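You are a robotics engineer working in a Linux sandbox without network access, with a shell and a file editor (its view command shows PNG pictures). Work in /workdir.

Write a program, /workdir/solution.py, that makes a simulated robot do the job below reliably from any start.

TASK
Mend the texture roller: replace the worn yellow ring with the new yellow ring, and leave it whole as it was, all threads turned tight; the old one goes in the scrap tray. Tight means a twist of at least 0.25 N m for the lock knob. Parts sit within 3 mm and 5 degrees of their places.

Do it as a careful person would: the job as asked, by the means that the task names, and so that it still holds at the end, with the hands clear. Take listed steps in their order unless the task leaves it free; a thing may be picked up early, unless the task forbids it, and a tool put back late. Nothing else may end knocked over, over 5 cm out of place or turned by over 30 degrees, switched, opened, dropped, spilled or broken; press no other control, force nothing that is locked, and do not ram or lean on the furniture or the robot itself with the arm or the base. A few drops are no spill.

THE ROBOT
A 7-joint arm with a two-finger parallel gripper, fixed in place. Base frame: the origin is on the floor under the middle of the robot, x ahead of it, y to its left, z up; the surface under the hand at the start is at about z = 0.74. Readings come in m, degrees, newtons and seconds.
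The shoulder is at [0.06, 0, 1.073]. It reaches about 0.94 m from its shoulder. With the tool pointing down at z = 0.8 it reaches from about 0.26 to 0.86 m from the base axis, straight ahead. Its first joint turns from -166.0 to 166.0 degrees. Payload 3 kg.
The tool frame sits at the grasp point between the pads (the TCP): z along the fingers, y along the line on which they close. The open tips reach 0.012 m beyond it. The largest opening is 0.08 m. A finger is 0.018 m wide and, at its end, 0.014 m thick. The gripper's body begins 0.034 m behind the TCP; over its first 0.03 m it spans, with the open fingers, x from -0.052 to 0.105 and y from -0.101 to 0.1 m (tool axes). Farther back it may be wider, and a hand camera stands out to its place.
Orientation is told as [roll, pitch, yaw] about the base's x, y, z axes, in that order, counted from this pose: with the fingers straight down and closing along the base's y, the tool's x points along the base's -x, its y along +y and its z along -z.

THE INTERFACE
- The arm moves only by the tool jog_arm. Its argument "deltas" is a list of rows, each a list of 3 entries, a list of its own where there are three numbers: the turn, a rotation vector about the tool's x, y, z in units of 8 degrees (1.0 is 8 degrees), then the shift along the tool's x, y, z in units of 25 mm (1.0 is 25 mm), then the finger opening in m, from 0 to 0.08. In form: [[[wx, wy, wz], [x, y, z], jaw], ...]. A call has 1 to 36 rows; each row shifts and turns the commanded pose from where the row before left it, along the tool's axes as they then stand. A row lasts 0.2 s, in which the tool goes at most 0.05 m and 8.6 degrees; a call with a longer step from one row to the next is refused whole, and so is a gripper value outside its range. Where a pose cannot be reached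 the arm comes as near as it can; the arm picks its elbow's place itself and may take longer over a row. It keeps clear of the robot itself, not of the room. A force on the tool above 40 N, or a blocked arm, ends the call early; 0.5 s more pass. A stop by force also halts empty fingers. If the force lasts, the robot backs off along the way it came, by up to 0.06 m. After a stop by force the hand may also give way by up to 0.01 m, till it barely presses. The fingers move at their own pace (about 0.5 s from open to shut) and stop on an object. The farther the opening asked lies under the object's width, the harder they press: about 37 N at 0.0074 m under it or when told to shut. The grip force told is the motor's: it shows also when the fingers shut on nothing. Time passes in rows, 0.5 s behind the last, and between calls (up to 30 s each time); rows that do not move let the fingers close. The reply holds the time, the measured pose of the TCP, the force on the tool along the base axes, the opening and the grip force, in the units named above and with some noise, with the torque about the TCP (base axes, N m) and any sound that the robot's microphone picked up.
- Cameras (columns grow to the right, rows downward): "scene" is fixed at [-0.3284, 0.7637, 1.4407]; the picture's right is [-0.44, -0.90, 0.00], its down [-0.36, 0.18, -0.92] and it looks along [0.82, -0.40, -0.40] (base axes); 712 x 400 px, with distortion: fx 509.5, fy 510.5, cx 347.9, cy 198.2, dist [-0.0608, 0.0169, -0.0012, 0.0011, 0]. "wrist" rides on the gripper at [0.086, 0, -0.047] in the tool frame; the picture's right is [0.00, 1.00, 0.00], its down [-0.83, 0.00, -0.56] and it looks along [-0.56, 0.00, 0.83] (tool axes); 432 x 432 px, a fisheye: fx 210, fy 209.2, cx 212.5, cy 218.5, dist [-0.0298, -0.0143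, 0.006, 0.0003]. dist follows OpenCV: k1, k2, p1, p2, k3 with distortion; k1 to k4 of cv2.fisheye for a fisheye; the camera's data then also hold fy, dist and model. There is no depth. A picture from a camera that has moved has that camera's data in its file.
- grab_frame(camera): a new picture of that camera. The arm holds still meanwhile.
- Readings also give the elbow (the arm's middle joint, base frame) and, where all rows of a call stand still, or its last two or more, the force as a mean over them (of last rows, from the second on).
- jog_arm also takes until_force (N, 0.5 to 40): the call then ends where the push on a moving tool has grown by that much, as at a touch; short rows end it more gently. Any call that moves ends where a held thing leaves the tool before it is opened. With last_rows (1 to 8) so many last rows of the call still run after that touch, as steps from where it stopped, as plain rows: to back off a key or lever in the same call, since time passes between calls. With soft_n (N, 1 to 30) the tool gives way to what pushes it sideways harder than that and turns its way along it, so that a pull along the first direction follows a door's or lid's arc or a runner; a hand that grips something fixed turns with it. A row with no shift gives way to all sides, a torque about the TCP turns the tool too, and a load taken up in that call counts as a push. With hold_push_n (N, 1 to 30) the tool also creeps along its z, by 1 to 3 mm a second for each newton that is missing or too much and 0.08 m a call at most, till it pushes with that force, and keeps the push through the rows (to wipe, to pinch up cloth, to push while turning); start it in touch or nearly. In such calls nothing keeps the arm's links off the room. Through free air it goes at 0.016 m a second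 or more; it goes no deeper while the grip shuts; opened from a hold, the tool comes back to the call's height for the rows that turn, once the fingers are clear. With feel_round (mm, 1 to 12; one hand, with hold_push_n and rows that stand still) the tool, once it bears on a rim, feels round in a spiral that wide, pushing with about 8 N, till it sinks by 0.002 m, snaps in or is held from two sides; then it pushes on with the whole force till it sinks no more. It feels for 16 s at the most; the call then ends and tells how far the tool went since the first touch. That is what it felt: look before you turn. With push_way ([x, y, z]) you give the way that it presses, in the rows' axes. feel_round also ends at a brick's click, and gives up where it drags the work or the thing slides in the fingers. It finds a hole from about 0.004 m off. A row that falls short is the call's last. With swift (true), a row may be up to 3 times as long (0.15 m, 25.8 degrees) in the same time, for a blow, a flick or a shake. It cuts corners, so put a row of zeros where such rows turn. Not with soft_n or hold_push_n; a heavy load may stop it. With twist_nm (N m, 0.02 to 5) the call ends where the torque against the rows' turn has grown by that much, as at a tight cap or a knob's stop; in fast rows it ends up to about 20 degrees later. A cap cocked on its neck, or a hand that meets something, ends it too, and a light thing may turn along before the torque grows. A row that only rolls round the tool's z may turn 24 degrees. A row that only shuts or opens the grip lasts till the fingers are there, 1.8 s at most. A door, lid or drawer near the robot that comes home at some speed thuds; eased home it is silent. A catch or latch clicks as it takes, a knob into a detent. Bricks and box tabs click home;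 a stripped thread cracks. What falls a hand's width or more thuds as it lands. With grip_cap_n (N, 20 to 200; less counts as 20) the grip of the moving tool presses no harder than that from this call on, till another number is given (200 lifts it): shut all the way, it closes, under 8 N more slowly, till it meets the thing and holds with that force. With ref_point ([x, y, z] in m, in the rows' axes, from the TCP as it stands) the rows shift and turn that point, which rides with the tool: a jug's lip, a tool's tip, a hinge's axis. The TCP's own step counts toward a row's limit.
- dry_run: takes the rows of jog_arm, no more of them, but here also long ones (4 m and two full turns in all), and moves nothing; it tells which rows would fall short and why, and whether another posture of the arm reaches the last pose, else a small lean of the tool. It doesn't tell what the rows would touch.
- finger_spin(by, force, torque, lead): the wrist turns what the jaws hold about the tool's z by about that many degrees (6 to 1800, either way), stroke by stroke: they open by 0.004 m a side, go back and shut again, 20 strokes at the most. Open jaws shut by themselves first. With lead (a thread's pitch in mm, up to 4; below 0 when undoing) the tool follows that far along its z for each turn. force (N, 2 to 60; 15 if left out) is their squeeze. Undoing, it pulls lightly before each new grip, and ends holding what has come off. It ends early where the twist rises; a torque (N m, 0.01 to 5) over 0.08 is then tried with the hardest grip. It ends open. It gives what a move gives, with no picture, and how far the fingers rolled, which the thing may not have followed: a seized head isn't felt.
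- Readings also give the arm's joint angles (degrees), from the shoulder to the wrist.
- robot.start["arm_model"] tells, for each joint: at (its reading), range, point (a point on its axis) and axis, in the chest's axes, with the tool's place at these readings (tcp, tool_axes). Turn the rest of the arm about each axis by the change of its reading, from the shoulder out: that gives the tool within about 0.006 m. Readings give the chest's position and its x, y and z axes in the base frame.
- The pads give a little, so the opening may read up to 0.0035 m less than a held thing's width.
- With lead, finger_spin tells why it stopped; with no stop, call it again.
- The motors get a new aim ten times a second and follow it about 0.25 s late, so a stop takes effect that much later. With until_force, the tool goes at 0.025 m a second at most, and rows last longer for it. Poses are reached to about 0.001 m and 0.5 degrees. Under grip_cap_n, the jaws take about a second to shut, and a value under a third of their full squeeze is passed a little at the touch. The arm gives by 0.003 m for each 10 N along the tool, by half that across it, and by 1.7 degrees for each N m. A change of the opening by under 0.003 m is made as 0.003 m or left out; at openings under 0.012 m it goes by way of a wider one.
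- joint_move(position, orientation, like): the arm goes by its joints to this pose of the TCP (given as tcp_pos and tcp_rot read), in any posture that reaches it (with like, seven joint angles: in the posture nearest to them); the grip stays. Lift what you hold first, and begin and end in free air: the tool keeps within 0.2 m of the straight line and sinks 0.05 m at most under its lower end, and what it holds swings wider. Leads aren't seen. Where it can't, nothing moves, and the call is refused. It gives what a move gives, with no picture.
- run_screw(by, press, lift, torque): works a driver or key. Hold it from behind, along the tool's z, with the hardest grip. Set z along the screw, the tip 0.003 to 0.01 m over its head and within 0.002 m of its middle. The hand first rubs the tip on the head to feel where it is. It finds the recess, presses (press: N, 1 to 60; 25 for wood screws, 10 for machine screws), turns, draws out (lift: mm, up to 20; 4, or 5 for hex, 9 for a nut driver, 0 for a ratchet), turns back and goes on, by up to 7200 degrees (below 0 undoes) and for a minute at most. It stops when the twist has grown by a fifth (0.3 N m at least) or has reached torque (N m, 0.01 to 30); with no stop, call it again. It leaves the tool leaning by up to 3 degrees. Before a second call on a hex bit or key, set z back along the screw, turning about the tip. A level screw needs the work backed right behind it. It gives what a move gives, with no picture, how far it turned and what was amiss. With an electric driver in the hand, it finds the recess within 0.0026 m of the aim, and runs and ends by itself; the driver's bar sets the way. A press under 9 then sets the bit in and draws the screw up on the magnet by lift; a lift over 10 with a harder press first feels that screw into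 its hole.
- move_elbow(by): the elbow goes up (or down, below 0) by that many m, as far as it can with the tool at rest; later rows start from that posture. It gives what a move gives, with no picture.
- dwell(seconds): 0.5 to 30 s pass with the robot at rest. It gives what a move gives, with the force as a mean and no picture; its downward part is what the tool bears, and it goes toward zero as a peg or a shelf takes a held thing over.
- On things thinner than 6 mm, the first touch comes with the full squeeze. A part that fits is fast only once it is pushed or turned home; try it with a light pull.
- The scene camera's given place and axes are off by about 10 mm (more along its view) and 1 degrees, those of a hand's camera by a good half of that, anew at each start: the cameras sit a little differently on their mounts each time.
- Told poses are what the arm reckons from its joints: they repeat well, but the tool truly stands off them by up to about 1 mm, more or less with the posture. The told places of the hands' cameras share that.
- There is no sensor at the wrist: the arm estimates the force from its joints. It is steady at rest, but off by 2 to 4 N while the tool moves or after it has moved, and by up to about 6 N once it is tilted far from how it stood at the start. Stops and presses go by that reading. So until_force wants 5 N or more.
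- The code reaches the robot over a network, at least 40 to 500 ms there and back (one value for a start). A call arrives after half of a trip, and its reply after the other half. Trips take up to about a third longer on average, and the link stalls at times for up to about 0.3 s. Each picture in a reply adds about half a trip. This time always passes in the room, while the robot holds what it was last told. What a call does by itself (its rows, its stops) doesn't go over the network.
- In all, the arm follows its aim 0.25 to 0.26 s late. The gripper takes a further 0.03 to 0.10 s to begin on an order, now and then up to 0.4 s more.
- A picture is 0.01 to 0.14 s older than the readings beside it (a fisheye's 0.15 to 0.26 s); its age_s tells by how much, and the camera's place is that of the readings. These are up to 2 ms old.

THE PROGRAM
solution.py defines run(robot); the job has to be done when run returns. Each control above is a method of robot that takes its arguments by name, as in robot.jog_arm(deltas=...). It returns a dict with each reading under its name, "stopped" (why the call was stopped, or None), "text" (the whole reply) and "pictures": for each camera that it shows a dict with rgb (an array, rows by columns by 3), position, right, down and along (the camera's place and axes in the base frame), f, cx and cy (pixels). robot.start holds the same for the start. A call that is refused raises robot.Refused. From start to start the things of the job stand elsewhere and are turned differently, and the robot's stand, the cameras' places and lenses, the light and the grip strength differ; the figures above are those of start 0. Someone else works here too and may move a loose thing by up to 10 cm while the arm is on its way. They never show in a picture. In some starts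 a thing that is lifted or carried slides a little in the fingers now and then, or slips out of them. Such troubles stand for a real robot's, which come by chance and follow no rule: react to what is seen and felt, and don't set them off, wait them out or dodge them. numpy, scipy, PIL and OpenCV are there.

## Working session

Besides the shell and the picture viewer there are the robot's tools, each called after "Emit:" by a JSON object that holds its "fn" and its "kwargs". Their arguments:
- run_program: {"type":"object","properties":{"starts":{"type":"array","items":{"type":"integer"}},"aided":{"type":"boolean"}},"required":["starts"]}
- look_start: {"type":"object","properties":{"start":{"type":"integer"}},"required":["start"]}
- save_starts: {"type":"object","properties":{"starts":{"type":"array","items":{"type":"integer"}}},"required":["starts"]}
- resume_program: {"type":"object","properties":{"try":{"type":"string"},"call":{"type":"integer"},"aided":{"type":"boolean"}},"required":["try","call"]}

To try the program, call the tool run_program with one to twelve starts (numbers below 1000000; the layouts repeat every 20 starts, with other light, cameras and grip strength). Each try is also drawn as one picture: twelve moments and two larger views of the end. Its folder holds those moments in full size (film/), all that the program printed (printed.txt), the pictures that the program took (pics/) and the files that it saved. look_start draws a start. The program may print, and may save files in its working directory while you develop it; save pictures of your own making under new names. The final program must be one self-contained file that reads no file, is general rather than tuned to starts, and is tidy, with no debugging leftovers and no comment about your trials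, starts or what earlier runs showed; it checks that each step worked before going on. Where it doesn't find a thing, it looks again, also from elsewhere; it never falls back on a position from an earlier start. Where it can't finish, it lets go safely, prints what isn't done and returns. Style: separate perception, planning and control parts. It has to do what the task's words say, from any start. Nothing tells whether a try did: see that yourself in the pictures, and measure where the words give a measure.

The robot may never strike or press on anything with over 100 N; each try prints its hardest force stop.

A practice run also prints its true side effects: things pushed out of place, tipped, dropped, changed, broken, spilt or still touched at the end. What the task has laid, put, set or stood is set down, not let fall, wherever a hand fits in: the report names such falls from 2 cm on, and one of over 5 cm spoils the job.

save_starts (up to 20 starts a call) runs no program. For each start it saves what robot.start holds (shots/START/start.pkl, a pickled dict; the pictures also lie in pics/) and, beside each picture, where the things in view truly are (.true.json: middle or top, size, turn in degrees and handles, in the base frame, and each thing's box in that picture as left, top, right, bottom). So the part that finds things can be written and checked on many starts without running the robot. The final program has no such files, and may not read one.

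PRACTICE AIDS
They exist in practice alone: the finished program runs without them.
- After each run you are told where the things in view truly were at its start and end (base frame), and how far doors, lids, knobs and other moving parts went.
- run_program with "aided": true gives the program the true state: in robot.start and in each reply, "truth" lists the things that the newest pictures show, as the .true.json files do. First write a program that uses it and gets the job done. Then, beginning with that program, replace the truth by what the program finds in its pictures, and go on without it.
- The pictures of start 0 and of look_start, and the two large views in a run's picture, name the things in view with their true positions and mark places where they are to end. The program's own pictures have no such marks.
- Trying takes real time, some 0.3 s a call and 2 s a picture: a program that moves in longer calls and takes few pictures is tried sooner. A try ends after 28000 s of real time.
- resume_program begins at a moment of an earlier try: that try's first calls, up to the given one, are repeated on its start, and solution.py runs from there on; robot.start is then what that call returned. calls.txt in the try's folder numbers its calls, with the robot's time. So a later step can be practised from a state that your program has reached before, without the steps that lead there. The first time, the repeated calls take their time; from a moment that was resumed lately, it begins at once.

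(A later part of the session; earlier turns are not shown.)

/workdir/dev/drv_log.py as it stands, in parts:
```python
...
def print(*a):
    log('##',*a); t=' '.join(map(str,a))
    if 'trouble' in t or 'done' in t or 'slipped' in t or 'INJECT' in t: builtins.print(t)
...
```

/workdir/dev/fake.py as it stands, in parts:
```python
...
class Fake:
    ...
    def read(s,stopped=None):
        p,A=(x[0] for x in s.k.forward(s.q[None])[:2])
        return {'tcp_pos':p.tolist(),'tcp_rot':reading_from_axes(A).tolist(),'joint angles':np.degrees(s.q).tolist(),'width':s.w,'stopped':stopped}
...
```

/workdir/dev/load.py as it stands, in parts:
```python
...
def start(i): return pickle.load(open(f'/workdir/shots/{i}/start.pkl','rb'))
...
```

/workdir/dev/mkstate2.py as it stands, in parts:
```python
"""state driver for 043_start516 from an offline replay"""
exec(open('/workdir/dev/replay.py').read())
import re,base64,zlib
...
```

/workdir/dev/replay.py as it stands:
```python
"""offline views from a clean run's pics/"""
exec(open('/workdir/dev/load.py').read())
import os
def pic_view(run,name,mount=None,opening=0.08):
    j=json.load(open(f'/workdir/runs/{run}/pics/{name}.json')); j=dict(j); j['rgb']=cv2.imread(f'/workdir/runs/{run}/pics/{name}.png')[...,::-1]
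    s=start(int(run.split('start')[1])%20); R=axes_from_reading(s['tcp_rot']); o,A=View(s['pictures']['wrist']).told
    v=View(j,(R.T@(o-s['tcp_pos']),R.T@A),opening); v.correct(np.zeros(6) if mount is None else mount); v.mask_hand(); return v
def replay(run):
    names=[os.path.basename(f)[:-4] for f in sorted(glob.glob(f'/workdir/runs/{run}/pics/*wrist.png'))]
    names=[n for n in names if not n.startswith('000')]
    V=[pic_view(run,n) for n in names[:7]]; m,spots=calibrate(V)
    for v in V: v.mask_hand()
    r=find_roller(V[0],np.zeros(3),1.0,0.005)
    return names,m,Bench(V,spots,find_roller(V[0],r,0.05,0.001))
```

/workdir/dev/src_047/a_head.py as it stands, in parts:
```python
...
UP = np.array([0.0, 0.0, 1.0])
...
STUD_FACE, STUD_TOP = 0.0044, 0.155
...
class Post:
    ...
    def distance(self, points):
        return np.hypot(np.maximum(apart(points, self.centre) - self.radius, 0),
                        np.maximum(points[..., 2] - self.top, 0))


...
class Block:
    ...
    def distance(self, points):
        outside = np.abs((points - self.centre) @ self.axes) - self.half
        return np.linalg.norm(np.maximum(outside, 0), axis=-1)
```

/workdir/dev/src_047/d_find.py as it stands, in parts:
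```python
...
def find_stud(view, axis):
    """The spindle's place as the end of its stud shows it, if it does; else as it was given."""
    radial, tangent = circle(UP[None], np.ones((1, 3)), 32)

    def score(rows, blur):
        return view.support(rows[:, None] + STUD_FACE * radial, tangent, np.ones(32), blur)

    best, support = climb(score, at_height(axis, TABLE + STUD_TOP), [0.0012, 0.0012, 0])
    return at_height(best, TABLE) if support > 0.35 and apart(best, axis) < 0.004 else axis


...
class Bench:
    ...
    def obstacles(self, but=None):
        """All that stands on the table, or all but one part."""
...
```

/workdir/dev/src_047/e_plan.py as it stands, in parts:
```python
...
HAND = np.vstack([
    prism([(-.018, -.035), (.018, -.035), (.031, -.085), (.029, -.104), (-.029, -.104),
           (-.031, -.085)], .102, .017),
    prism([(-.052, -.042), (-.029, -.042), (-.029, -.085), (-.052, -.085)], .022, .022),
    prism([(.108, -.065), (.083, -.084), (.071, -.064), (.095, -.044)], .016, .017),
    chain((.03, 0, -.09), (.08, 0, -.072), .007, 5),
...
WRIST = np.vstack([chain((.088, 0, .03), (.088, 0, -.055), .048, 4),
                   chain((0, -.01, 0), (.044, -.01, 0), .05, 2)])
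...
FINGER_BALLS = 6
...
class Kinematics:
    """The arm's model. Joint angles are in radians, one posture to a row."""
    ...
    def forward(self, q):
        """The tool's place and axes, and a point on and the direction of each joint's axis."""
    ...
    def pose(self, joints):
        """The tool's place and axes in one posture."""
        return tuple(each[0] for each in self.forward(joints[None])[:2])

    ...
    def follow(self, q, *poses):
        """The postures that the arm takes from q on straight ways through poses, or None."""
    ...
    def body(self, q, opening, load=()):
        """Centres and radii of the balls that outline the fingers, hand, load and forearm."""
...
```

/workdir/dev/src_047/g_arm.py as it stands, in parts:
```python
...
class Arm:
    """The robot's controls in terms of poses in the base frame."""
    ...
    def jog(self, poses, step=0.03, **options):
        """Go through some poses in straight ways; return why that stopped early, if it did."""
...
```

View /workdir/runs/048_start530/film/07_570s.png

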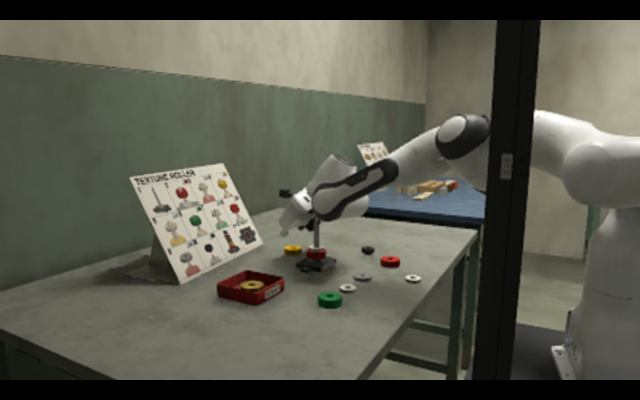

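```bash
cd /workdir; cp -r src dev/src_048; cp solution.py dev/sol_048.py; sed -n 50,400p src/e_plan.py; cat dev/build.sh; cat dev/drv_log.py
```

```text
    return (slopes @ np.linalg.solve(damped, error[..., None]))[..., 0]


class Kinematics:
    """The arm's model. Joint angles are in radians, one posture to a row."""

    def __init__(self, start):
        model, chest = start['arm_model'], np.array(start['chest position'])
        self.at, self.limits = np.radians(model['at']), np.radians(model['range'])
        self.points, self.axes = np.array(model['point']) + chest, unit(model['axis'])
        self.tcp = np.array(model['tcp']) + chest
        self.tool = Rotation.from_matrix(np.array(model['tool_axes']).T).as_matrix()
        self.shoulder = self.points[0]
        self.crosses = [np.cross(np.eye(3), axis) for axis in self.axes]

    def forward(self, q):
        """The tool's place and axes, and a point on and the direction of each joint's axis."""
        turn, shift = np.tile(np.eye(3), (len(q), 1, 1)), np.zeros((len(q), 3))
        points, axes = np.empty((2, len(q), 7, 3))
        for i, cross in enumerate(self.crosses):
            points[:, i], axes[:, i] = turn @ self.points[i] + shift, turn @ self.axes[i]
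            a = (q[:, i] - self.at[i])[:, None, None]
            turn = turn @ (np.eye(3) + np.sin(a) * cross + (1 - np.cos(a)) * (cross @ cross))
            shift = points[:, i] - turn @ self.points[i]
        return turn @ self.tcp + shift, turn @ self.tool, points, axes

    def pose(self, joints):
        """The tool's place and axes in one posture."""
        return tuple(each[0] for each in self.forward(joints[None])[:2])

    def upright(self, joints):
        """The posture near a given one with the tool in the same place, the fingers down."""
        p, axes = self.pose(joints)
        return self.solve(joints[None], p, hand_axes(hand_heading(axes), 0.0))[0][0]

    def solve(self, q, p, axes, rounds=50):
        """Postures near q with the tool at the given poses, and which of them get there."""
        q, p = np.array(q), np.broadcast_to(p, (len(q), 3))
        axes, todo = np.broadcast_to(axes, (len(q), 3, 3)), np.arange(len(q))
        for _ in range(rounds):
            at, has, points, directions = self.forward(q[todo])
            error = np.c_[p[todo] - at, turn_between(has, axes[todo])]
            off = np.linalg.norm(error, axis=1) > 1e-4
            slopes = np.concatenate([np.cross(directions, at[:, None] - points), directions], 2)
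            todo, slopes, error = todo[off], slopes[off], error[off]
            if not len(todo):
                break
            step = least_step(slopes, error)
            barred = np.where(step < 0, q[todo] <= self.limits[:, 0], q[todo] >= self.limits[:, 1])
            if barred.any():
                step = least_step(slopes * ~barred[..., None], error)
            step /= np.maximum(1, np.abs(step).max(1, keepdims=True) / 0.3)
            q[todo] = np.clip(q[todo] + step, *self.limits.T)
        return q, ~np.isin(np.arange(len(q)), todo)

    def follow(self, q, *poses):
        """The postures that the arm takes from q on straight ways through poses, or None."""
        postures = [q[None]]
        for pose in straight_ways([self.pose(q), *poses], 0.015, 4):
            posture, reached = self.solve(postures[-1], *pose, rounds=8)
            if not reached[0]:
                return None
            postures.append(posture)
        return np.vstack(postures)

    def seeds(self, p, axes, swing):
        """Rough postures for poses, with the elbow swung aside by an angle."""
        bearing = heading_of(p - self.shoulder)
        q = np.tile([0.0, 35, swing, 85, 0, 50, 0], (len(p), 1))
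        q[:, 0] = bearing - 0.7 * swing
        q[:, 6] = wrap(bearing - hand_heading(axes) + 225) - 45
        return np.clip(np.radians(q), *self.limits.T)

    def body(self, q, opening, load=()):
        """Centres and radii of the balls that outline the fingers, hand, load and forearm."""
        p, tool, points, axes = self.forward(q)
        sixth = axes[:, 5]
        wrist = np.stack([np.cross(axes[:, 6], sixth), sixth, axes[:, 6]], 2)
        forearm = np.stack([np.cross(sixth, axes[:, 4]), sixth, axes[:, 4]], 2)
        fingers = np.vstack([chain((0, side * (opening / 2 + .008), .004),
                                   (0, side * (opening / 2 + .016), -.028), .01, FINGER_BALLS // 2)
                             for side in (-1, 1)])
        links = ((p, tool, np.vstack([fingers, HAND, *load])), (points[:, 5], wrist, WRIST),
                 (points[:, 5], forearm, FOREARM))
        return (np.concatenate([origin[:, None] + balls[:, :3] @ np.swapaxes(frame, 1, 2)
                                for origin, frame, balls in links], 1),
                np.concatenate([balls[:, 3] for _, _, balls in links]))


@dataclass
class Reach:
    """A planned pose of the tool, with the posture there and at the hover height over it."""
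    p: np.ndarray
    choice: np.ndarray          # heading, lean and whatever else was chosen
    joints: np.ndarray
    hover_joints: np.ndarray
    cost: float
    obstacles: list
    opening: float

    @property
    def hover(self):
        return at_height(self.p, max(self.p[2], HOVER))

    @property
    def axes(self):
        return hand_axes(*self.choice[:2])


HOVER = TABLE + 0.2             # a held part clears the whole roller at this height of the TCP
BERTH, LEAST_GAP = 0.035, 0.002


class Planner:
    """Chooses postures and ways that keep within the joints' ranges and clear of obstacles."""

    def __init__(self, kinematics):
        self.arm = kinematics
        self.random = np.random.default_rng(0)
        self.shunned = []                   # postures in which something went wrong
        self.ranges = np.degrees(kinematics.limits)
        self.ranges[3] = 29, 160            # the elbow neither stretched nor folded
        self.ranges[4] = -140, 140          # the wrist neither turned over
        self.ranges[5, 0] = 2               # nor stretched

    def strain(self, q, obstacles, opening):
        """What postures cost for being awkward or near obstacles; 100 or more is not allowed."""
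        angles = np.degrees(q)
        room = np.minimum(angles - self.ranges[:, 0], self.ranges[:, 1] - angles)
        return ((np.clip(1 - room / 18, 0, None) ** 2).sum(1) + 100 * (room.min(1) < 2.5)
                + (angles[:, 2] / 85) ** 2 + self.crowding(q, obstacles, opening))

    def crowding(self, q, obstacles, opening, least=LEAST_GAP):
        """What postures cost for being near the table and obstacles; 100 or more if too near."""
        centres, radii = self.arm.body(q, opening)
        height = (centres[..., 2] - radii)[:, FINGER_BALLS:].min(1) - TABLE
        cost = np.clip(1 - height / 0.008, 0, None) + 100 * (height < least)
        for obstacle in [MAST, *obstacles]:
            gap = (obstacle.distance(centres) - radii).min(1)
            cost += 2 * np.clip(1 - gap / BERTH, 0, None) ** 2 + 100 * (gap < least)
        return cost

    def reach(self, joints, choices, place, wish, obstacles, opening, spread=None):
        """The reachable choices, the best first.

        A choice is a row that begins with heading and lean; place(choices) gives the TCP for
        each and wish(choices) a cost. With spread, good choices are also varied by that much.
        """
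        choices = np.array(choices, float)
        p, axes = place(choices), hand_axes(*choices.T[:2])
        seeds = np.vstack([np.tile(joints, (len(p), 1))]
                          + [self.arm.seeds(p, axes, swing) for swing in (-45, 0, 45)])
        bounds = np.r_[-np.inf, choices.min(0)[1:]], np.r_[np.inf, choices.max(0)[1:]]
        choices, kept = np.tile(choices, (4, 1)), np.empty((0, 8 + choices.shape[1]))
        for count in range(20):
            q, reached = self.arm.solve(seeds, place(choices), hand_axes(*choices.T[:2]))
            q, choices = q[reached], choices[reached]
            if len(q):
                cost = (self.strain(q, obstacles, opening) + wish(choices)
                        + 0.25 * np.linalg.norm(q - joints, axis=1)
                        + sum(2 * (np.abs(q - bad).max(1) < 0.4) for bad in self.shunned))
                kept = np.vstack([kept, np.c_[cost, q, choices]])
                kept = kept[np.argsort(kept[:, 0])]
            if spread is None or not len(kept) or count >= 6 and kept[0, 0] < 100:
                break
            parents = np.repeat(kept[:40], 8, 0)
            seeds = self.random.normal(parents[:, 1:8], 0.25)
            choices = np.clip(self.random.normal(parents[:, 8:], spread), *bounds)
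        given = set()
        for row in kept[kept[:, 0] < 100][:200]:
            q, choice = row[1:8], row[8:]
            if tuple(choice) not in given:
                p = place(choice[None])[0]
                way = self.arm.follow(q, (at_height(p, max(p[2], HOVER)), hand_axes(*choice[:2])))
                if self.is_free(way, obstacles, opening):
                    given.add(tuple(choice))
                    yield Reach(p, choice, q, way[-1], row[0], obstacles, opening)

    def clear_of_mast(self, joints):
        """Postures that bring an arm which is close to the mast, or behind it, well before it."""
        centres, radii = self.arm.body(joints[None], 0.08)
        gaps, base = MAST.distance(centres), np.radians(np.eye(7)[0])
        if gaps.min() < 0.005:
            return [np.minimum(joints + 65 * base, self.arm.limits[:, 1]), *OVER_THE_SHOULDER]
        return [joints - 25 * base] if (gaps - radii).min() < 0.02 else []

    def is_free(self, way, obstacles, opening, least=LEAST_GAP):
        return way is not None and self.crowding(way, obstacles, opening, least).max() < 100

    def keeps_off(self, way, goal, from_table, from_things, load=()):
        centres, radii = self.arm.body(way, goal.opening, load)
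        return (centres[..., 2] - radii).min() > TABLE + from_table and all(
            (thing.distance(centres) - radii).min() > from_things for thing in goal.obstacles)

    def leads_to(self, joints, poses, goal, slack):
        """Whether the way through some poses to a goal is free and ends about as planned."""
        way = self.arm.follow(joints, *poses, (goal.p, goal.axes))
        if way is None:
            return False
        strain = self.strain(np.vstack([way[1:], goal.joints]), goal.obstacles, goal.opening)
        return strain[:-1].max() < 100 and strain[-2] < strain[-1] + slack

    def low_route(self, joints, start, end, goal, load):
        """Poses that take a load up to one place and on to another near a goal, or None.

        The route keeps to the height of the lower place for as long as the obstacles allow.
        """
        axes = self.arm.pose(joints)[1]
        lift, turn = self.arm.follow(joints, (start, axes)), turn_between(axes, goal.axes)
        for high in (0, 0.075, 0.14, 0.22, 1) if lift is not None else ():
            ramp = np.minimum(np.array([high, high + 0.04]) / (apart(start, end) + 1e-6), 1)
            shares = [0, *(1 - ramp[::-1] if end[2] > start[2] else ramp), 1]
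            route = [(at_height(start + share * (end - start), place[2]),
                      Rotation.from_rotvec(share * turn).as_matrix() @ axes)
                     for share, place in zip(shares, (start, start, end, end))]
            way = self.arm.follow(lift[-1], *route[1:])
            if (way is not None and self.keeps_off(way, goal, 0.02, 0.012, load) and self.leads_to(
                    lift[-1], route[1:] + [(at_height(goal.p, end[2]), goal.axes)], goal, 1.0)):
                return route
        return None

    def swing(self, joints, goal):
        """Two postures, over the present one and over a goal, between which the joints can turn
        freely; or None. The fingers point down in both, unless the hand can't be righted here."""
        ends = np.array([joints, goal.hover_joints])
        places, axes = self.arm.forward(ends)[:2]
        upright = hand_axes(hand_heading(axes), np.zeros(2))
        radius = apart(places, self.arm.shoulder)[:, None]
        outward = (places - self.arm.shoulder) * [1, 1, 0] / radius
        for frames, farthest, higher in product((upright, (axes[0], upright[1])),
                                                (0.75, 0.65, 0.55), (0.04, 0.1, 0.18)):
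            vias = places + outward * (np.clip(radius, 0.45, farthest) - radius)
            vias[:, 2] = np.maximum(vias[:, 2], HOVER + higher)
            ways = [self.arm.follow(q, pose) for q, pose in zip(ends, zip(vias, frames))]
            if all(self.is_free(way, goal.obstacles, goal.opening) for way in ways):
                way = np.linspace(ways[0][-1], ways[1][-1], 40)
                if self.is_free(way, [], goal.opening) and self.keeps_off(way, goal, 0.1, 0.04):
                    return ways[0][-1], ways[1][-1]
        return None
#!/bin/bash
# build solution.py from the sections, with optional practice drivers appended
cd /workdir; cat src/*.py "$@" > solution.py; python3 -m py_compile solution.py && rm -rf __pycache__; wc -l solution.py


# ---- practice logging ----
import pickle, time, builtins, traceback, sys
LOG=open('log.txt','w'); np.set_printoptions(precision=4,suppress=True,linewidth=250,legacy='1.25')
def log(*a): builtins.print(*a,file=LOG,flush=True)
def print(*a):
    log('##',*a); t=' '.join(map(str,a))
    if 'trouble' in t or 'done' in t or 'slipped' in t or 'INJECT' in t: builtins.print(t)
STATE={'n':0,'pic':0,'truth':None,'job':None}
class Spy:
    def __init__(s,r): s._r=r; s.start=r.start; s.Refused=r.Refused
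    def __getattr__(s,name):
        def f(**k):
            STATE['n']+=1
            try: o=getattr(s._r,name)(**k)
            except s.Refused as e: log(STATE['n'],name,'REFUSED',e); raise
            if name=='grab_frame':
                STATE['truth']=o.get('truth'); return o
            if name=='dwell': return o
            a={x:y for x,y in k.items() if x not in('deltas','like','orientation','position','push_way')}
            extra=[l for l in o['text'].split('\n') if not l.startswith(('t:','tcp','ft_','width','finger_f','joint','elbow','chest','stopped','done'))]
            log(STATE['n'],name[:6],len(k.get('deltas',[])),a or '','t%.0f'%o['t'],o['tcp_pos'],o['tcp_rot'],'F',o['ft_force'],'w',o['width'],(o['stopped'] or '')[:150],'|'.join(extra)[:260],np.round(o['joint angles']) if name in('finger_spin','joint_move') else '')
            return o
        return f
_picture=Arm.picture
def picture(self,camera='wrist'):
    v=_picture(self,camera); STATE['pic']+=1; j=STATE['job']
    d=dict(v.__dict__); d['rgb']=np.uint8(v.rgb); d['clear']=np.uint8(v.clear)
    pickle.dump((d,STATE['truth'],j.hold and (j.hold.part.name,j.hold.offset,j.hold.axis)),open('v%03d.pkl'%STATE['n'],'wb')); log(STATE['n'],'PICTURE',np.degrees(self.joints).round())
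    return v
Arm.picture=picture
def terr(c):
    T=[t for t in STATE['truth'] or [] if 'centre' in t]
    if not T: return ''
    t=min(T,key=lambda t:np.linalg.norm(np.array(t['centre'])-c)); return '%s err %s tilt %s'%(t['name'],((c-t['centre'])*1e3).round(1),t.get('tilt'))
def spy(name,show,owner=None):
    f=getattr(owner,name) if owner else globals()[name]
    def g(*a,**k):
        t=time.process_time(); r=f(*a,**k); t=time.process_time()-t; s=show(r,*a,**k)
        if s: log('    ',name,s,'(%.0fs)'%t if t>2 else '')
        return r
    if owner: setattr(owner,name,g)
    else: globals()[name]=g
def pstr(p): return p and '%s tilt %.0f %s'%(p.centre,p.tilt,terr(p.centre))
def show_fit(r,views,kind,pose,shift,rise=0,tilt=0):
    who=sys._getframe(2).f_code.co_name
    if who=='confirm' and r[1]>0.45 or who in('<listcomp>','<genexpr>','spot_part') and sys._getframe(3).f_code.co_name!='pin_down': return ''
    return '%s %s %.2f moved %s tilt %.1f %s'%(who,kind.colour,r[1],((r[0].centre-pose.centre)*1e3).round(1),r[0].tilt,terr(r[0].centre))
spy('fit_disc',show_fit)
spy('find_stud',lambda r,v,a:str(((r-a)*1e3).round(2)))
spy('find_tray',lambda r,*a:'None' if r is None else '%s %.1f'%(r.centre,r.heading))
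spy('calibrate',lambda r,v:'%s %s'%((r[0][:3]*1e3).round(2),np.degrees(r[0][3:]).round(2)))
spy('fingertip_shift',lambda r,*a:'None' if r is None else str((r*1e3).round(2)))
spy('spot_part',lambda r,b,v,part,*a,**k:'%s: %s'%(part.name,[pstr(p) for p in r[:3]]),Bench)
spy('pin_down',lambda r,b,v,part,g:'%s %s %s'%(part.name,r,pstr(part.pose)),Bench)
spy('knob_is_home',lambda r,*a:str(r),Bench)
_reach=Planner.reach
def reach(self,*a,**k):
    who=sys._getframe(2).f_code.co_name; n=0
    for g in _reach(self,*a,**k):
        n+=1
        if n<2: log('     plan',who,'%s cost %.2f %s %s'%(g.choice[:3].round(3),g.cost,g.p.round(3),np.degrees(g.joints).round()))
        yield g
    if not n: log('     plan',who,'NONE')
Planner.reach=reach
spy('low_route',lambda r,*a:'' if r is None else ' '.join(str(p.round(3)) for p,_ in r),Planner)
spy('blend',lambda r,e,s,eye:'%s %s'%(((r-e)*1e3).round(1),terr(r)))
_next=Job.next_step
def next_step(self):
    log('-- call',STATE['n']); return _next(self)
Job.next_step=next_step
_survey=Skills.survey
def survey(self):
    _survey(self)
    try: pickle.dump(plain(self.bench),open('bench.pkl','wb'))
    except Exception as e: log('no bench dump',e)
def plain(b):
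    return dict(axis=b.axis,fixed=[(type(f).__name__,f.__dict__) for f in b.fixed],places=b.places,room=b.room,tray=b.tray and b.tray.__dict__,new=b.new.pose and b.new.pose.__dict__)
Skills.survey=survey
def run(robot):
    STATE['job']=job=Job(Spy(robot))
    try:
        left=job.work(); job.leave(); print('done' if left is None else f'not done: {left}')
    except Exception: log(traceback.format_exc()); raise
```

```bash
cd /workdir; cat > solution.py <<'EOF'
def run(robot):
    print(robot.start['text'])
    robot.grab_frame(camera='scene'); robot.grab_frame(camera='wrist')
EOF
```

```text
(no output)
```

Emit:
{"fn": "resume_program", "kwargs": {"try": "048_start530", "call": 149}}

```text
start 530: the program ran to its end; ended at 578 s after 2 calls; force stops 0; side effects: roll yellow2 is still touched; picture: runs/049_start530/film.png
truly, at the start (base frame, m): red ring middle [0.3, 0.705, 0.776], turned 0.0 degrees; white spacer middle [0.3, 0.705, 0.79], turned 0.0 degrees; new yellow ring middle [0.365, 0.823, 0.75], turned 114.0 degrees; white spacer middle [0.3, 0.705, 0.819], turned 0.0 degrees; green ring middle [0.3, 0.705, 0.834], turned 0.0 degrees; white spacer middle [0.3, 0.705, 0.848], turned 0.0 degrees; red ring middle [0.3, 0.705, 0.863], turned 0.0 degrees; end flange middle [0.3, 0.705, 0.878], turned 0.0 degrees; lock knob middle [0.3, 0.705, 0.893], turned 0.0 degrees; worn yellow ring middle [0.3, 0.705, 0.805], turned 0.0 degrees; scrap tray top [0.03, 0.735, 0.744], turned 0.0 degrees
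truly, at the end (base frame, m): red ring middle [0.3, 0.705, 0.776], turned 0.0 degrees; white spacer middle [0.3, 0.705, 0.79], turned 0.0 degrees; new yellow ring middle [0.364, 0.823, 0.75], turned 114.0 degrees; white spacer middle [0.309, 0.425, 0.744], turned -43.0 degrees; green ring middle [0.068, 0.544, 0.75], turned -15.0 degrees; white spacer middle [0.163, 0.544, 0.744], turned 0.0 degrees; red ring middle [0.404, 0.521, 0.75], turned -30.0 degrees; end flange middle [0.259, 0.545, 0.745], turned 0.0 degrees; lock knob middle [0.475, 0.618, 0.75], turned 31.0 degrees; worn yellow ring middle [0.031, 0.733, 0.754], turned 0.0 degrees; leaflet middle [0.183, 1.035, 0.873], turned 6.0 degrees; scrap tray middle [0.03, 0.735, 0.757], turned 0.0 degrees
t: 576.4
tcp_pos: [0.3643, 0.8195, 0.7597]
tcp_rot: [0.0, 38.0, -93.3]
ft_force: [-0.1, 3.7, -0.6]
mean force: [0.29, 3.23, -2.02]
ft_torque: [-0.28, 0.05, -0.14]
width: 0.0543
finger_force: 39.2
joint angles: [51.8, 88.1, 37.7, 43.0, -35.7, 21.4, -193.7]
elbow: [0.2172, 0.281, 1.018]
joints allow a turn about the tool's z of: [350.0, -20.0]
chest position: [-0.0002, -0.0, 1.0728]
chest axes: [[1.0, 0.0, 0.0], [0.0, 1.0, -0.0001], [0.0, 0.0001, 1.0]]
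```

Emit:
{"fn": "resume_program", "kwargs": {"try": "048_start530", "call": 150}}

```text
start 530: the program ran to its end; ended at 592 s after 2 calls; force stops 1, the hardest at 40 N; side effects: roll yellow2 is still touched; picture: runs/050_start530/film.png
truly, at the start (base frame, m): red ring middle [0.3, 0.705, 0.776], turned 0.0 degrees; white spacer middle [0.3, 0.705, 0.79], turned 0.0 degrees; new yellow ring middle [0.365, 0.823, 0.75], turned 114.0 degrees; white spacer middle [0.3, 0.705, 0.819], turned 0.0 degrees; green ring middle [0.3, 0.705, 0.834], turned 0.0 degrees; white spacer middle [0.3, 0.705, 0.848], turned 0.0 degrees; red ring middle [0.3, 0.705, 0.863], turned 0.0 degrees; end flange middle [0.3, 0.705, 0.878], turned 0.0 degrees; lock knob middle [0.3, 0.705, 0.893], turned 0.0 degrees; worn yellow ring middle [0.3, 0.705, 0.805], turned 0.0 degrees; scrap tray top [0.03, 0.735, 0.744], turned 0.0 degrees
truly, at the end (base frame, m): red ring middle [0.3, 0.705, 0.776], turned 0.0 degrees; white spacer middle [0.3, 0.705, 0.79], turned 0.0 degrees; new yellow ring middle [0.363, 0.823, 0.758], turned 114.0 degrees; white spacer middle [0.309, 0.425, 0.744], turned -43.0 degrees; green ring middle [0.068, 0.544, 0.75], turned -15.0 degrees; white spacer middle [0.163, 0.544, 0.744], turned 0.0 degrees; red ring middle [0.404, 0.521, 0.75], turned -30.0 degrees; end flange middle [0.259, 0.545, 0.745], turned 0.0 degrees; lock knob middle [0.475, 0.618, 0.75], turned 31.0 degrees; worn yellow ring middle [0.031, 0.733, 0.754], turned 0.0 degrees; leaflet middle [0.183, 1.035, 0.873], turned 6.0 degrees; scrap tray middle [0.03, 0.735, 0.757], turned 0.0 degrees
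t: 590.5
tcp_pos: [0.363, 0.8209, 0.767]
tcp_rot: [0.6, 37.5, -93.3]
ft_force: [-0.5, 1.9, -0.4]
ft_torque: [-0.04, -0.03, 0.0]
width: 0.0543
finger_force: 39.2
joint angles: [52.0, 86.6, 36.6, 44.0, -36.1, 21.8, -191.9]
elbow: [0.2181, 0.2822, 1.0251]
joints allow a turn about the tool's z of: [350.0, -20.0]
chest position: [-0.0002, 0.0001, 1.0728]
chest axes: [[1.0, 0.0, 0.0], [0.0, 1.0, -0.0002], [0.0, 0.0002, 1.0]]
stops so far: 1, the hardest at 40 N
stopped in row 2: the force on the tool passed its limit at 40 N (the readings are from after the stop); the commanded pose is now the measured one
```

Emit:
{"fn": "resume_program", "kwargs": {"try": "048_start530", "call": 154}}

```text
start 530: the program ran to its end; ended at 665 s after 2 calls; force stops 5, the hardest at 40 N; side effects: roll yellow2 is still touched; picture: runs/051_start530/film.png
truly, at the start (base frame, m): red ring middle [0.3, 0.705, 0.776], turned 0.0 degrees; white spacer middle [0.3, 0.705, 0.79], turned 0.0 degrees; new yellow ring middle [0.365, 0.823, 0.75], turned 114.0 degrees; white spacer middle [0.3, 0.705, 0.819], turned 0.0 degrees; green ring middle [0.3, 0.705, 0.834], turned 0.0 degrees; white spacer middle [0.3, 0.705, 0.848], turned 0.0 degrees; red ring middle [0.3, 0.705, 0.863], turned 0.0 degrees; end flange middle [0.3, 0.705, 0.878], turned 0.0 degrees; lock knob middle [0.3, 0.705, 0.893], turned 0.0 degrees; worn yellow ring middle [0.3, 0.705, 0.805], turned 0.0 degrees; scrap tray top [0.03, 0.735, 0.744], turned 0.0 degrees
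truly, at the end (base frame, m): red ring middle [0.3, 0.705, 0.776], turned 0.0 degrees; white spacer middle [0.3, 0.705, 0.79], turned 0.0 degrees; new yellow ring middle [0.359, 0.824, 0.768], turned 114.0 degrees; white spacer middle [0.309, 0.425, 0.744], turned -43.0 degrees; green ring middle [0.068, 0.544, 0.75], turned -15.0 degrees; white spacer middle [0.163, 0.544, 0.744], turned 0.0 degrees; red ring middle [0.404, 0.521, 0.75], turned -30.0 degrees; end flange middle [0.259, 0.545, 0.745], turned 0.0 degrees; lock knob middle [0.475, 0.618, 0.75], turned 31.0 degrees; worn yellow ring middle [0.031, 0.733, 0.754], turned 0.0 degrees; leaflet middle [0.183, 1.035, 0.873], turned 6.0 degrees; scrap tray middle [0.03, 0.735, 0.757], turned 0.0 degrees
t: 663.6
tcp_pos: [0.3584, 0.8204, 0.7773]
tcp_rot: [0.2, 37.4, -93.6]
ft_force: [-1.1, 3.5, -0.9]
ft_torque: [-0.53, 0.12, -0.3]
width: 0.0543
finger_force: 39.2
joint angles: [51.0, 84.0, 36.2, 47.8, -36.7, 21.2, -190.0]
elbow: [0.2241, 0.2802, 1.0401]
joints allow a turn about the tool's z of: [350.0, -20.0]
chest position: [-0.0001, -0.0, 1.0728]
chest axes: [[1.0, 0.0, -0.0001], [0.0, 1.0, -0.0001], [0.0001, 0.0001, 1.0]]
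stops so far: 5, the hardest at 40 N
stopped in row 2: the force on the tool passed its limit at 40 N (the readings are from after the stop); the commanded pose is now the measured one
```

```bash
cd /workdir; dev/build.sh; cmp solution.py dev/sol_048.py; ls -d runs/049* runs/05*
```

```text
2075 solution.py
runs/049_start530
runs/050_start530
runs/051_start530
```

```bash
cd /workdir; cat dev/load.py | head -30; cat > /tmp/g1.py <<'EOF'
exec(open('/workdir/dev/replay.py').read())
names,m,bench=replay('048_start530')
s=start(10); K=Kinematics(s)
print('axis',bench.axis,'STUD_TOP',STUD_TOP, 'limits',np.degrees(K.limits).round())
bench.stack=bench.stack[:2]
obs=bench.obstacles(); print([ (type(o).__name__,o.__dict__) for o in obs if isinstance(o,Post)])
nh=FINGER_BALLS+len(HAND)
for q in ([51.8, 88.1, 37.7, 43.0, -35.7, 21.4, -193.7],[52.0, 86.6, 36.6, 44.0, -36.1, 21.8, -191.9],[51.0, 84.0, 36.2, 47.8, -36.7, 21.2, -190.0]):
    q=np.radians(q); c,r=K.body(q[None],0.0543)
    print(K.pose(q)[0], 'wrist', K.forward(q[None])[2][0,5].round(3))
    for o in obs:
        g=(o.distance(c)-r)[0]; i=np.argsort(g)[:3]
        if g.min()<0.05: print('  ',type(o).__name__,g[i].round(4),i-nh,len(WRIST),c[0,i].round(3).tolist())
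    way=K.follow(q,(K.pose(q)[0]+0.06*UP,K.pose(q)[1]))
    print(np.degrees(way).round(1))
    c,r=K.body(way,0.0543)
    print([ (o.distance(c)-r).min(1).round(4) for o in obs if isinstance(o,Post)])
EOF
python3 /tmp/g1.py; grep -n "def obstacles" -A16 src/d_find.py; ls runs/050_start530/pics runs/050_start530/film
```

```text
import glob, json, pickle, sys, numpy as np, cv2
np.set_printoptions(precision=4,suppress=True,linewidth=200)
SRC=''.join(open(f).read() for f in sorted(glob.glob('/workdir/src/*.py')))
exec(compile(SRC,'src','exec'))
def layout(i):
    t={}
    for cam in('scene','wrist'):
        for x in json.load(open(f'/workdir/shots/{i}/pics/000_{cam}.true.json'))['things']: t.setdefault(x['name'],x)
    return t
def start(i): return pickle.load(open(f'/workdir/shots/{i}/start.pkl','rb'))
def load_views(f):
    out=[]
    for d in pickle.load(open(f,'rb')):
        v=View.__new__(View); v.__dict__.update(d); out.append(v)
    return out
SURV={s:f'/workdir/runs/00{6 if s in (0,5,10,13) else 7}_start{s}/views.pkl' for s in (0,5,10,13,9,15,18,4)}
def calibrated(s):
    import os
    V=load_views(SURV[s]); f=f'/workdir/dev/cal{s}.pkl'
    for v in V: v._edges={}
    if not os.path.exists(f): pickle.dump(calibrate(V),open(f,'wb'))
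    m,P=pickle.load(open(f,'rb'))
    for v in V: v.correct(m); v.mask_hand()
    return V,m,P
def snap(run,i,m):
    o=pickle.load(open(glob.glob(f'/workdir/runs/{run}/snap_{i:03d}_*.pkl')[0],'rb')); s=start(9)
    R=axes_from_reading(s['tcp_rot']); oo,A=View(s['pictures']['wrist']).told
    v=View(o['pictures']['wrist'],(R.T@(oo-s['tcp_pos']),R.T@A),o['state']['width']); v.correct(m); v.mask_hand(); return v,o
axis [0.2997 0.7048 0.74  ] STUD_TOP 0.155 limits [[-164.  164.]
 [ -99.   99.]
 [-164.  164.]
 [   6.  174.]
 [-164.  164.]
 [ -33.  179.]
 [-209.  119.]]
[('Post', {'centre': array([0.2997, 0.7048, 0.74  ]), 'radius': 0.0275, 'top': np.float64(0.786)}), ('Post', {'centre': array([0.2997, 0.7048, 0.74  ]), 'radius': 0.02, 'top': np.float64(0.7949999999999999)}), ('Post', {'centre': array([0.2997, 0.7048, 0.74  ]), 'radius': 0.008, 'top': 0.895}), ('Post', {'centre': array([0.3649, 0.8236, 0.75  ]), 'radius': 0.0275, 'top': np.float64(0.76)})]
[0.3639 0.8196 0.7595] wrist [0.332 0.626 0.87 ]
   Block [0.011  0.0116 0.0151] [-84 -92 -76] 6 [[0.349, 0.753, 0.761], [0.338, 0.754, 0.761], [0.36, 0.753, 0.761]]
   Block [0.0318 0.0322 0.0327] [-61 -69 -77] 6 [[0.37, 0.739, 0.778], [0.359, 0.74, 0.778], [0.348, 0.74, 0.778]]
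   Post [0.0181 0.0234 0.0247] [-86 -49 -85] 6 [[0.337, 0.728, 0.794], [0.337, 0.739, 0.79], [0.337, 0.741, 0.778]]
   Post [0.0234 0.0253 0.0259] [ -86 -287 -306] 6 [[0.337, 0.728, 0.794], [0.309, 0.746, 0.807], [0.292, 0.747, 0.807]]
   Post [0.0024 0.0025 0.0044] [ 0 -5  7] 6 [[0.358, 0.711, 0.899], [0.291, 0.738, 0.848], [0.279, 0.64, 0.878]]
   Post [-0.003  -0.0016  0.0055] [-362 -365 -361] 6 [[0.399, 0.82, 0.756], [0.329, 0.824, 0.756], [0.403, 0.81, 0.769]]
[[  51.8   88.1   37.7   43.   -35.7   21.4 -193.7]
 [  50.6   85.2   37.3   46.7  -36.3   21.  -192. ]
 [  49.7   82.6   37.1   49.6  -36.7   20.9 -190.8]
 [  48.9   80.2   37.    52.1  -36.9   21.1 -189.8]
 [  48.2   78.1   37.1   54.2  -37.    21.4 -189. ]]
[array([0.0181, 0.0255, 0.0328, 0.0401, 0.0492]), array([0.0234, 0.0275, 0.0345, 0.0424, 0.0496]), array([0.0024, 0.0025, 0.0025, 0.0025, 0.0053]), array([-0.003 ,  0.0034,  0.0173,  0.032 ,  0.0468])]
[0.3633 0.821  0.7676] wrist [0.332 0.628 0.879]
   Block [0.0188 0.0191 0.0208] [-84 -92 -76] 6 [[0.348, 0.755, 0.769], [0.337, 0.756, 0.769], [0.359, 0.754, 0.769]]
   Block [0.0384 0.0391 0.0391] [-68 -60 -76] 6 [[0.37, 0.754, 0.769], [0.381, 0.753, 0.769], [0.359, 0.754, 0.769]]
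   Post [0.0232 0.025  0.0263] [-86 -85 -49] 6 [[0.335, 0.73, 0.803], [0.336, 0.743, 0.786], [0.336, 0.741, 0.798]]
   Post [0.0246 0.0311 0.0316] [ -86  -49 -287] 6 [[0.335, 0.73, 0.803], [0.336, 0.741, 0.798], [0.307, 0.748, 0.816]]
   Post [0.0018 0.0035 0.0053] [ 0  7 -6] 6 [[0.355, 0.713, 0.908], [0.278, 0.641, 0.886], [0.356, 0.724, 0.894]]
   Post [-0.0021 -0.      0.0109] [-362 -365 -361] 6 [[0.399, 0.821, 0.765], [0.328, 0.826, 0.764], [0.402, 0.811, 0.777]]
[[  52.    86.6   36.6   44.   -36.1   21.8 -191.9]
 [  50.9   83.8   36.3   47.4  -36.6   21.6 -190.4]
 [  50.1   81.3   36.2   50.1  -36.9   21.6 -189.3]
 [  49.3   79.    36.2   52.4  -37.1   21.8 -188.4]
 [  48.7   76.9   36.4   54.4  -37.2   22.2 -187.7]]
[array([0.0232, 0.0292, 0.038 , 0.0454, 0.0559]), array([0.0246, 0.0327, 0.0387, 0.0472, 0.055 ]), array([0.0018, 0.0046, 0.0056, 0.0062, 0.0122]), array([-0.0021,  0.0107,  0.0253,  0.04  ,  0.0548])]
[0.3595 0.8202 0.7775] wrist [0.331 0.627 0.889]
   Block [0.0277 0.0279 0.028 ] [-84 -92 -76] 6 [[0.344, 0.754, 0.779], [0.333, 0.755, 0.779], [0.355, 0.753, 0.779]]
   Block [0.0428 0.043  0.0436] [-60 -68 -76] 6 [[0.377, 0.752, 0.779], [0.366, 0.753, 0.779], [0.355, 0.753, 0.779]]
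   Post [0.0242 0.03   0.0302] [-85 -86 -49] 6 [[0.332, 0.742, 0.796], [0.331, 0.729, 0.813], [0.332, 0.74, 0.808]]
   Post [0.027  0.0294 0.0308] [-86 -85 -49] 6 [[0.331, 0.729, 0.813], [0.332, 0.742, 0.796], [0.332, 0.74, 0.808]]
   Post [0.0025 0.0031 0.0062] [ 0 -6 -5] 6 [[0.352, 0.713, 0.918], [0.353, 0.723, 0.905], [0.286, 0.74, 0.866]]
   Post [0.0046 0.0091 0.0183] [-362 -365 -361] 6 [[0.395, 0.82, 0.774], [0.325, 0.825, 0.774], [0.398, 0.81, 0.787]]
[[  51.    84.    36.2   47.8  -36.7   21.2 -190. ]
 [  50.1   81.5   36.1   50.6  -37.    21.2 -188.9]
 [  49.4   79.2   36.1   52.9  -37.2   21.4 -188. ]
 [  48.7   77.1   36.2   54.8  -37.3   21.8 -187.2]
 [  48.1   75.1   36.5   56.5  -37.3   22.3 -186.7]]
[array([0.0242, 0.0334, 0.0401, 0.0503, 0.0625]), array([0.027 , 0.0336, 0.0427, 0.0497, 0.0598]), array([0.0025, 0.0062, 0.0062, 0.0103, 0.0195]), array([0.0046, 0.0195, 0.0345, 0.0494, 0.0644])]
309:    def obstacles(self, but=None):
310-        """All that stands on the table, or all but one part."""
311-        stack = [part for part in self.stack if part is not but]
312-        tops = {part.kind.radius: TABLE + top for part, top in zip(stack, SEATS[1:])}
313-        tops[SHAFT_RADIUS] = TABLE + STUD_TOP
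314-        things = self.fixed + [Post(self.axis, radius, top) for radius, top in tops.items()]
315-        things += [Post(part.pose.centre, part.kind.radius,
316-                        part.pose.centre[2] + part.kind.clearance(-part.pose.axis))
317-                   for part in self.others(but)]
318-        return things + ([] if self.tray is None else self.tray.walls())
319-
320-    def take_away(self, part):
321-        """Forget where a part was."""
322-        for group in (self.stack, self.loose):
323-            if part in group:
324-                group.remove(part)
325-        part.pose = None
runs/050_start530/film:
00_575s.png
01_575s.png
02_575s.png
03_591s.png
04_591s.png
05_591s.png
06_591s.png
07_591s.png
08_591s.png
09_592s.png
10_592s.png
11_592s.png

runs/050_start530/pics:
177_scene.json
177_scene.png
178_wrist.json
178_wrist.png
```

```bash
cd /workdir; cat src/f_choose.py; cat src/*.py > solution.py; cat >> solution.py <<'EOF'

def run(robot):
    arm=Arm(robot); arm.jaw=0.0
    for k in range(8):
        s=arm.jog([(arm.aim[0]+0.015*UP,arm.aim[1])],0.005,until_force=15)
        print(arm.reading['tcp_pos'],arm.reading['ft_force'],arm.reading['joint angles'],s)
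EOF
```

```text
LEAN = 46.0                     # leant this far, the hand reaches past the spindle to any ring
LEAN_RANGE = -30.0, 50.0        # the leans at which the hand can come down to the table
HEADINGS = np.arange(-180.0, 180, 15)


def level_lean(kind, axis):
    """The hand's lean at which a part is upright, from its bore's direction in the tool's axes."""
    lean = np.degrees(np.arctan2(axis[..., 0], -axis[..., 2]))
    return lean if kind.hub else (lean + 80) % 180 - 80


def overreach(lean):
    return np.abs(lean - np.clip(lean, *LEAN_RANGE))


def tips_depth(axes):
    """How far the fingers reach down under the TCP."""
    return 0.012 * np.abs(axes[..., 2, 2]) + 0.009 * np.abs(axes[..., 2, 0])


@dataclass
class Hold:
    """A part in the hand: its middle and bore in the tool's axes."""
    part: Part
    offset: np.ndarray
    axis: np.ndarray

    @classmethod
    def of(cls, part, pose, p, axes):
        return cls(part, (pose.centre - p) @ axes, pose.axis @ axes)

    def pose(self, p, axes):
        return Pose(p + axes @ self.offset, self.part.kind.upward(axes @ self.axis))

    @property
    def level_lean(self):
        return level_lean(self.part.kind, self.axis)

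    @property
    def is_by_faces(self):
        return abs(self.axis[1]) > 0.7

    @property
    def width(self):
        return self.part.kind.height if self.is_by_faces else 2 * self.part.kind.radius

    @property
    def balls(self):
        """The part's outline in the tool's axes."""
        half, radial = self.part.kind.height / 2, circle(self.axis[None], np.ones((1, 3)), 12)[0][0]
        return np.c_[self.offset + (self.part.kind.radius - half / 2) * radial, np.full(12, half)]

    def resting(self, spots, axes):
        """Where the TCP is when the part, or else a fingertip, touches down on a place."""
        p = spots + self.part.kind.clearance(axes @ self.axis)[..., None] * UP - axes @ self.offset
        p[..., 2] = np.maximum(p[..., 2], spots[..., 2] + tips_depth(axes))
        return p


def opening_for(kind, spare=0.014):
    return min(0.08, 2 * kind.radius + spare)


def grip_point(kind, pose, axes):
    """Where the TCP goes to take a part across its middle, clear of what the part lies on."""
    p = pose.centre - 0.004 * axes[..., 2]
    if pose.is_level:
        p[..., 2] = (pose.centre[..., 2] - kind.height / 2 + tips_depth(axes)
                     + (0.0015 if kind.is_thin else 0.004))
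    else:
        p[..., 2] = np.maximum(p[..., 2], TABLE + tips_depth(axes) + 0.002)
    return p


def combine(*options):
    """All rows that take one entry from each of the options."""
    return np.array([np.hstack(row) for row in product(*options)])


class Tactics:
    """Chooses where and how parts are taken and set down."""

    def __init__(self, planner, bench):
        self.planner, self.bench = planner, bench

    def grip(self, joints, part, pose, lean):
        """How to take a flat part with a given lean, or None."""
        return first(self.planner.reach(
            joints, combine(HEADINGS, [lean]),
            lambda rows: grip_point(part.kind, pose, hand_axes(*rows.T)), lambda rows: 0,
            self.bench.obstacles(part), opening_for(part.kind, 0.024)))

    def any_grip(self, joints, part):
        """How to take a loose part, however it lies, so that it can best be righted; or None.

        Where there is little room, the fingers open less and take the part nearer their tips,
        or by its faces if it stands on its edge.
        """
        kind, pose = part.kind, part.pose
        most = 0.0 if kind.is_thin and pose.is_level else 0.006

        def place(rows):
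            axes = hand_axes(*rows.T[:2])
            return grip_point(kind, pose, axes) - rows[:, 2:] * axes[..., 2]

        def wish(rows):
            axis = pose.axis @ hand_axes(*rows.T[:2])
            askew = np.degrees(np.arcsin(np.minimum(np.abs(axis[:, 1]), 1)))
            righting = np.where(askew < 45, 0.15 * overreach(level_lean(kind, axis)), 20)
            askew = np.minimum(askew, 90 - askew)
            return righting + (askew / 5) ** 2 + 100 * (askew > 15) + 200 * rows[:, 2]

        choices = combine(heading_of(pose.axis) + HEADINGS, np.linspace(*LEAN_RANGE, 6), {0, most})
        return first(goal for spare in (0.024, 0.01) for goal in self.planner.reach(
            joints, choices, place, wish, self.bench.obstacles(part), opening_for(kind, spare),
            spread=[5, 3, 0.001]))

    def press(self, joints, part):
        """How to set the tips of the shut fingers on top of a loose part, or None."""
        top = part.pose.centre + part.kind.clearance(-part.pose.axis) * UP
        inward = level(heading_of(self.planner.arm.shoulder - top))

        def place(rows):
            axes = hand_axes(*rows.T[:2])
            return (top + rows[:, 2:] * inward - 0.012 * axes[..., 2] * [1, 1, 0]
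                    + tips_depth(axes)[:, None] * UP)

        return first(self.planner.reach(
            joints, combine(HEADINGS, np.arange(0, 61, 15), [0, 0.6 * part.kind.radius]), place,
            lambda rows: 0.01 * rows[:, 1] + 60 * rows[:, 2], self.bench.obstacles(part), 0.0,
            spread=[5, 3, 0.002]))

    def way_out(self, part):
        """The slide over the table that gives a loose part more room, or brings it within reach."""
        bench, centre = self.bench, part.pose.centre
        slides = np.vstack([far * level(HEADINGS) for far in (0.03, 0.05, 0.07)])
        ways = centre + np.linspace(0, 1, 8)[:, None, None] * slides
        gaps = np.min([thing.distance(ways) for thing in bench.obstacles(part)], 0)
        off_table = apart(ways[-1, :, None], bench.places[bench.room > 0.03]).min(1)
        return slides[np.argmin(
            np.maximum(apart(ways[-1], self.planner.arm.shoulder), 0.8) - np.minimum(gaps[-1], 0.06)
            + 0.3 * off_table + (gaps.min(0) < np.minimum(gaps[0], part.kind.radius) - 0.002))]

    def spots(self, joints, part, lean):
        """Free places on the table from which a part can be taken with a lean, the best first."""
        bench, given = self.bench, []
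        spots, room = bench.places[::6, ::6].reshape(-1, 3), bench.room[::6, ::6].ravel()
        spare = np.min([apart(spots, bench.tray.centre) - 0.16] + [
            apart(spots, other.pose.centre) - (0.12 if other is bench.new else 0.095)
            for other in bench.others(part)], 0)
        far, out = apart(spots, bench.axis), apart(spots, self.planner.arm.shoulder)
        cost = (2 * far + (far > 0.3) + 6 * np.maximum(0.11 - room, 0) + 2 * (spare < 0)
                + 8 * np.maximum(out - 0.76, 0))
        good = (room > 0.05) & (far > 0.12) & (spare > -0.025) & (out < 0.9)
        if not good.any():
            return
        heading = hand_heading(self.planner.arm.pose(joints)[1])
        goals = self.planner.reach(
            joints, combine(heading + np.arange(-90, 91, 45), [lean], np.c_[spots, cost][good]),
            lambda rows: grip_point(part.kind, Pose(rows[:, 2:5] + part.kind.height / 2 * UP, UP),
                                    hand_axes(*rows.T[:2])),
            lambda rows: rows[:, 5], bench.obstacles(part), opening_for(part.kind, 0.024))
        for spot in (goal.choice[2:5] for goal in goals):
            if all(apart(spot, other) > 0.06 for other in given):
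                given.append(spot)
                yield spot

    def carry(self, joints, hold, spot):
        """The best ways to set the held part on a place.

        It is set upright if the hand can lean nearly that far, else on its edge.
        """
        best = 10.0 if hold.is_by_faces else hold.level_lean
        if overreach(best) > 35:
            best -= 90 * np.sign(best)
        least, most = LEAN_RANGE
        leans = {np.clip(best, least + margin, most - margin / 2) for margin in (0, 5, 10)}
        heading = hand_heading(self.planner.arm.pose(joints)[1])
        return list(islice(self.planner.reach(
            joints, combine(heading + HEADINGS, leans),
            lambda rows: hold.resting(spot, hand_axes(*rows.T)),
            lambda rows: 0.15 * np.abs(rows[:, 1] - best),
            self.bench.obstacles(), opening_for(hold.part.kind)), 10))
```

Emit:
{"fn": "resume_program", "kwargs": {"try": "048_start530", "call": 149}}

```text
start 530: the program crashed; ended at 577 s after 0 calls; force stops 0; side effects: roll yellow2 is still touched; picture: runs/052_start530/film.png
truly, at the start (base frame, m): red ring middle [0.3, 0.705, 0.776], turned 0.0 degrees; white spacer middle [0.3, 0.705, 0.79], turned 0.0 degrees; new yellow ring middle [0.365, 0.823, 0.75], turned 114.0 degrees; white spacer middle [0.3, 0.705, 0.819], turned 0.0 degrees; green ring middle [0.3, 0.705, 0.834], turned 0.0 degrees; white spacer middle [0.3, 0.705, 0.848], turned 0.0 degrees; red ring middle [0.3, 0.705, 0.863], turned 0.0 degrees; end flange middle [0.3, 0.705, 0.878], turned 0.0 degrees; lock knob middle [0.3, 0.705, 0.893], turned 0.0 degrees; worn yellow ring middle [0.3, 0.705, 0.805], turned 0.0 degrees; scrap tray top [0.03, 0.735, 0.744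], turned 0.0 degrees
truly, at the end (base frame, m): red ring middle [0.3, 0.705, 0.776], turned 0.0 degrees; white spacer middle [0.3, 0.705, 0.79], turned 0.0 degrees; new yellow ring middle [0.364, 0.823, 0.75], turned 114.0 degrees; white spacer middle [0.309, 0.425, 0.744], turned -43.0 degrees; green ring middle [0.068, 0.544, 0.75], turned -15.0 degrees; white spacer middle [0.163, 0.544, 0.744], turned 0.0 degrees; red ring middle [0.404, 0.521, 0.75], turned -30.0 degrees; end flange middle [0.259, 0.545, 0.745], turned 0.0 degrees; lock knob middle [0.475, 0.618, 0.75], turned 31.0 degrees; worn yellow ring middle [0.031, 0.733, 0.754], turned 0.0 degrees; leaflet middle [0.183, 1.035, 0.873], turned 6.0 degrees; scrap tray middle [0.03, 0.735, 0.757], turned 0.0 degrees
Traceback (most recent call last):
  File "solution.py", line 2078, in run
    arm=Arm(robot); arm.jaw=0.0
  File "solution.py", line 1403, in __init__
    origin, axes = View(robot.start['pictures']['wrist']).told
                        ~~~~~~~~~~~~~~~~~~~~~~~^^^^^^^^^
KeyError: 'wrist'
```

```bash
cd /workdir; dev/build.sh; cmp solution.py dev/sol_048.py
```

```text
2075 solution.py
```

```bash
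cd /workdir; cat src/*.py > solution.py; cat >> solution.py <<'EOF'

def run(robot):
    arm=Arm.__new__(Arm); arm.robot,arm.reading=robot,robot.start; arm.aim=arm.p,arm.axes; arm.jaw=0.0; arm.held_width=0
    for k in range(2):
        s=arm.jog([(arm.aim[0]+0.06*UP,arm.aim[1])],0.005,until_force=10)
        print(arm.reading['t'],arm.reading['tcp_pos'],arm.reading['ft_force'],arm.reading['joint angles'],s)
EOF
```

```text
(no output)
```

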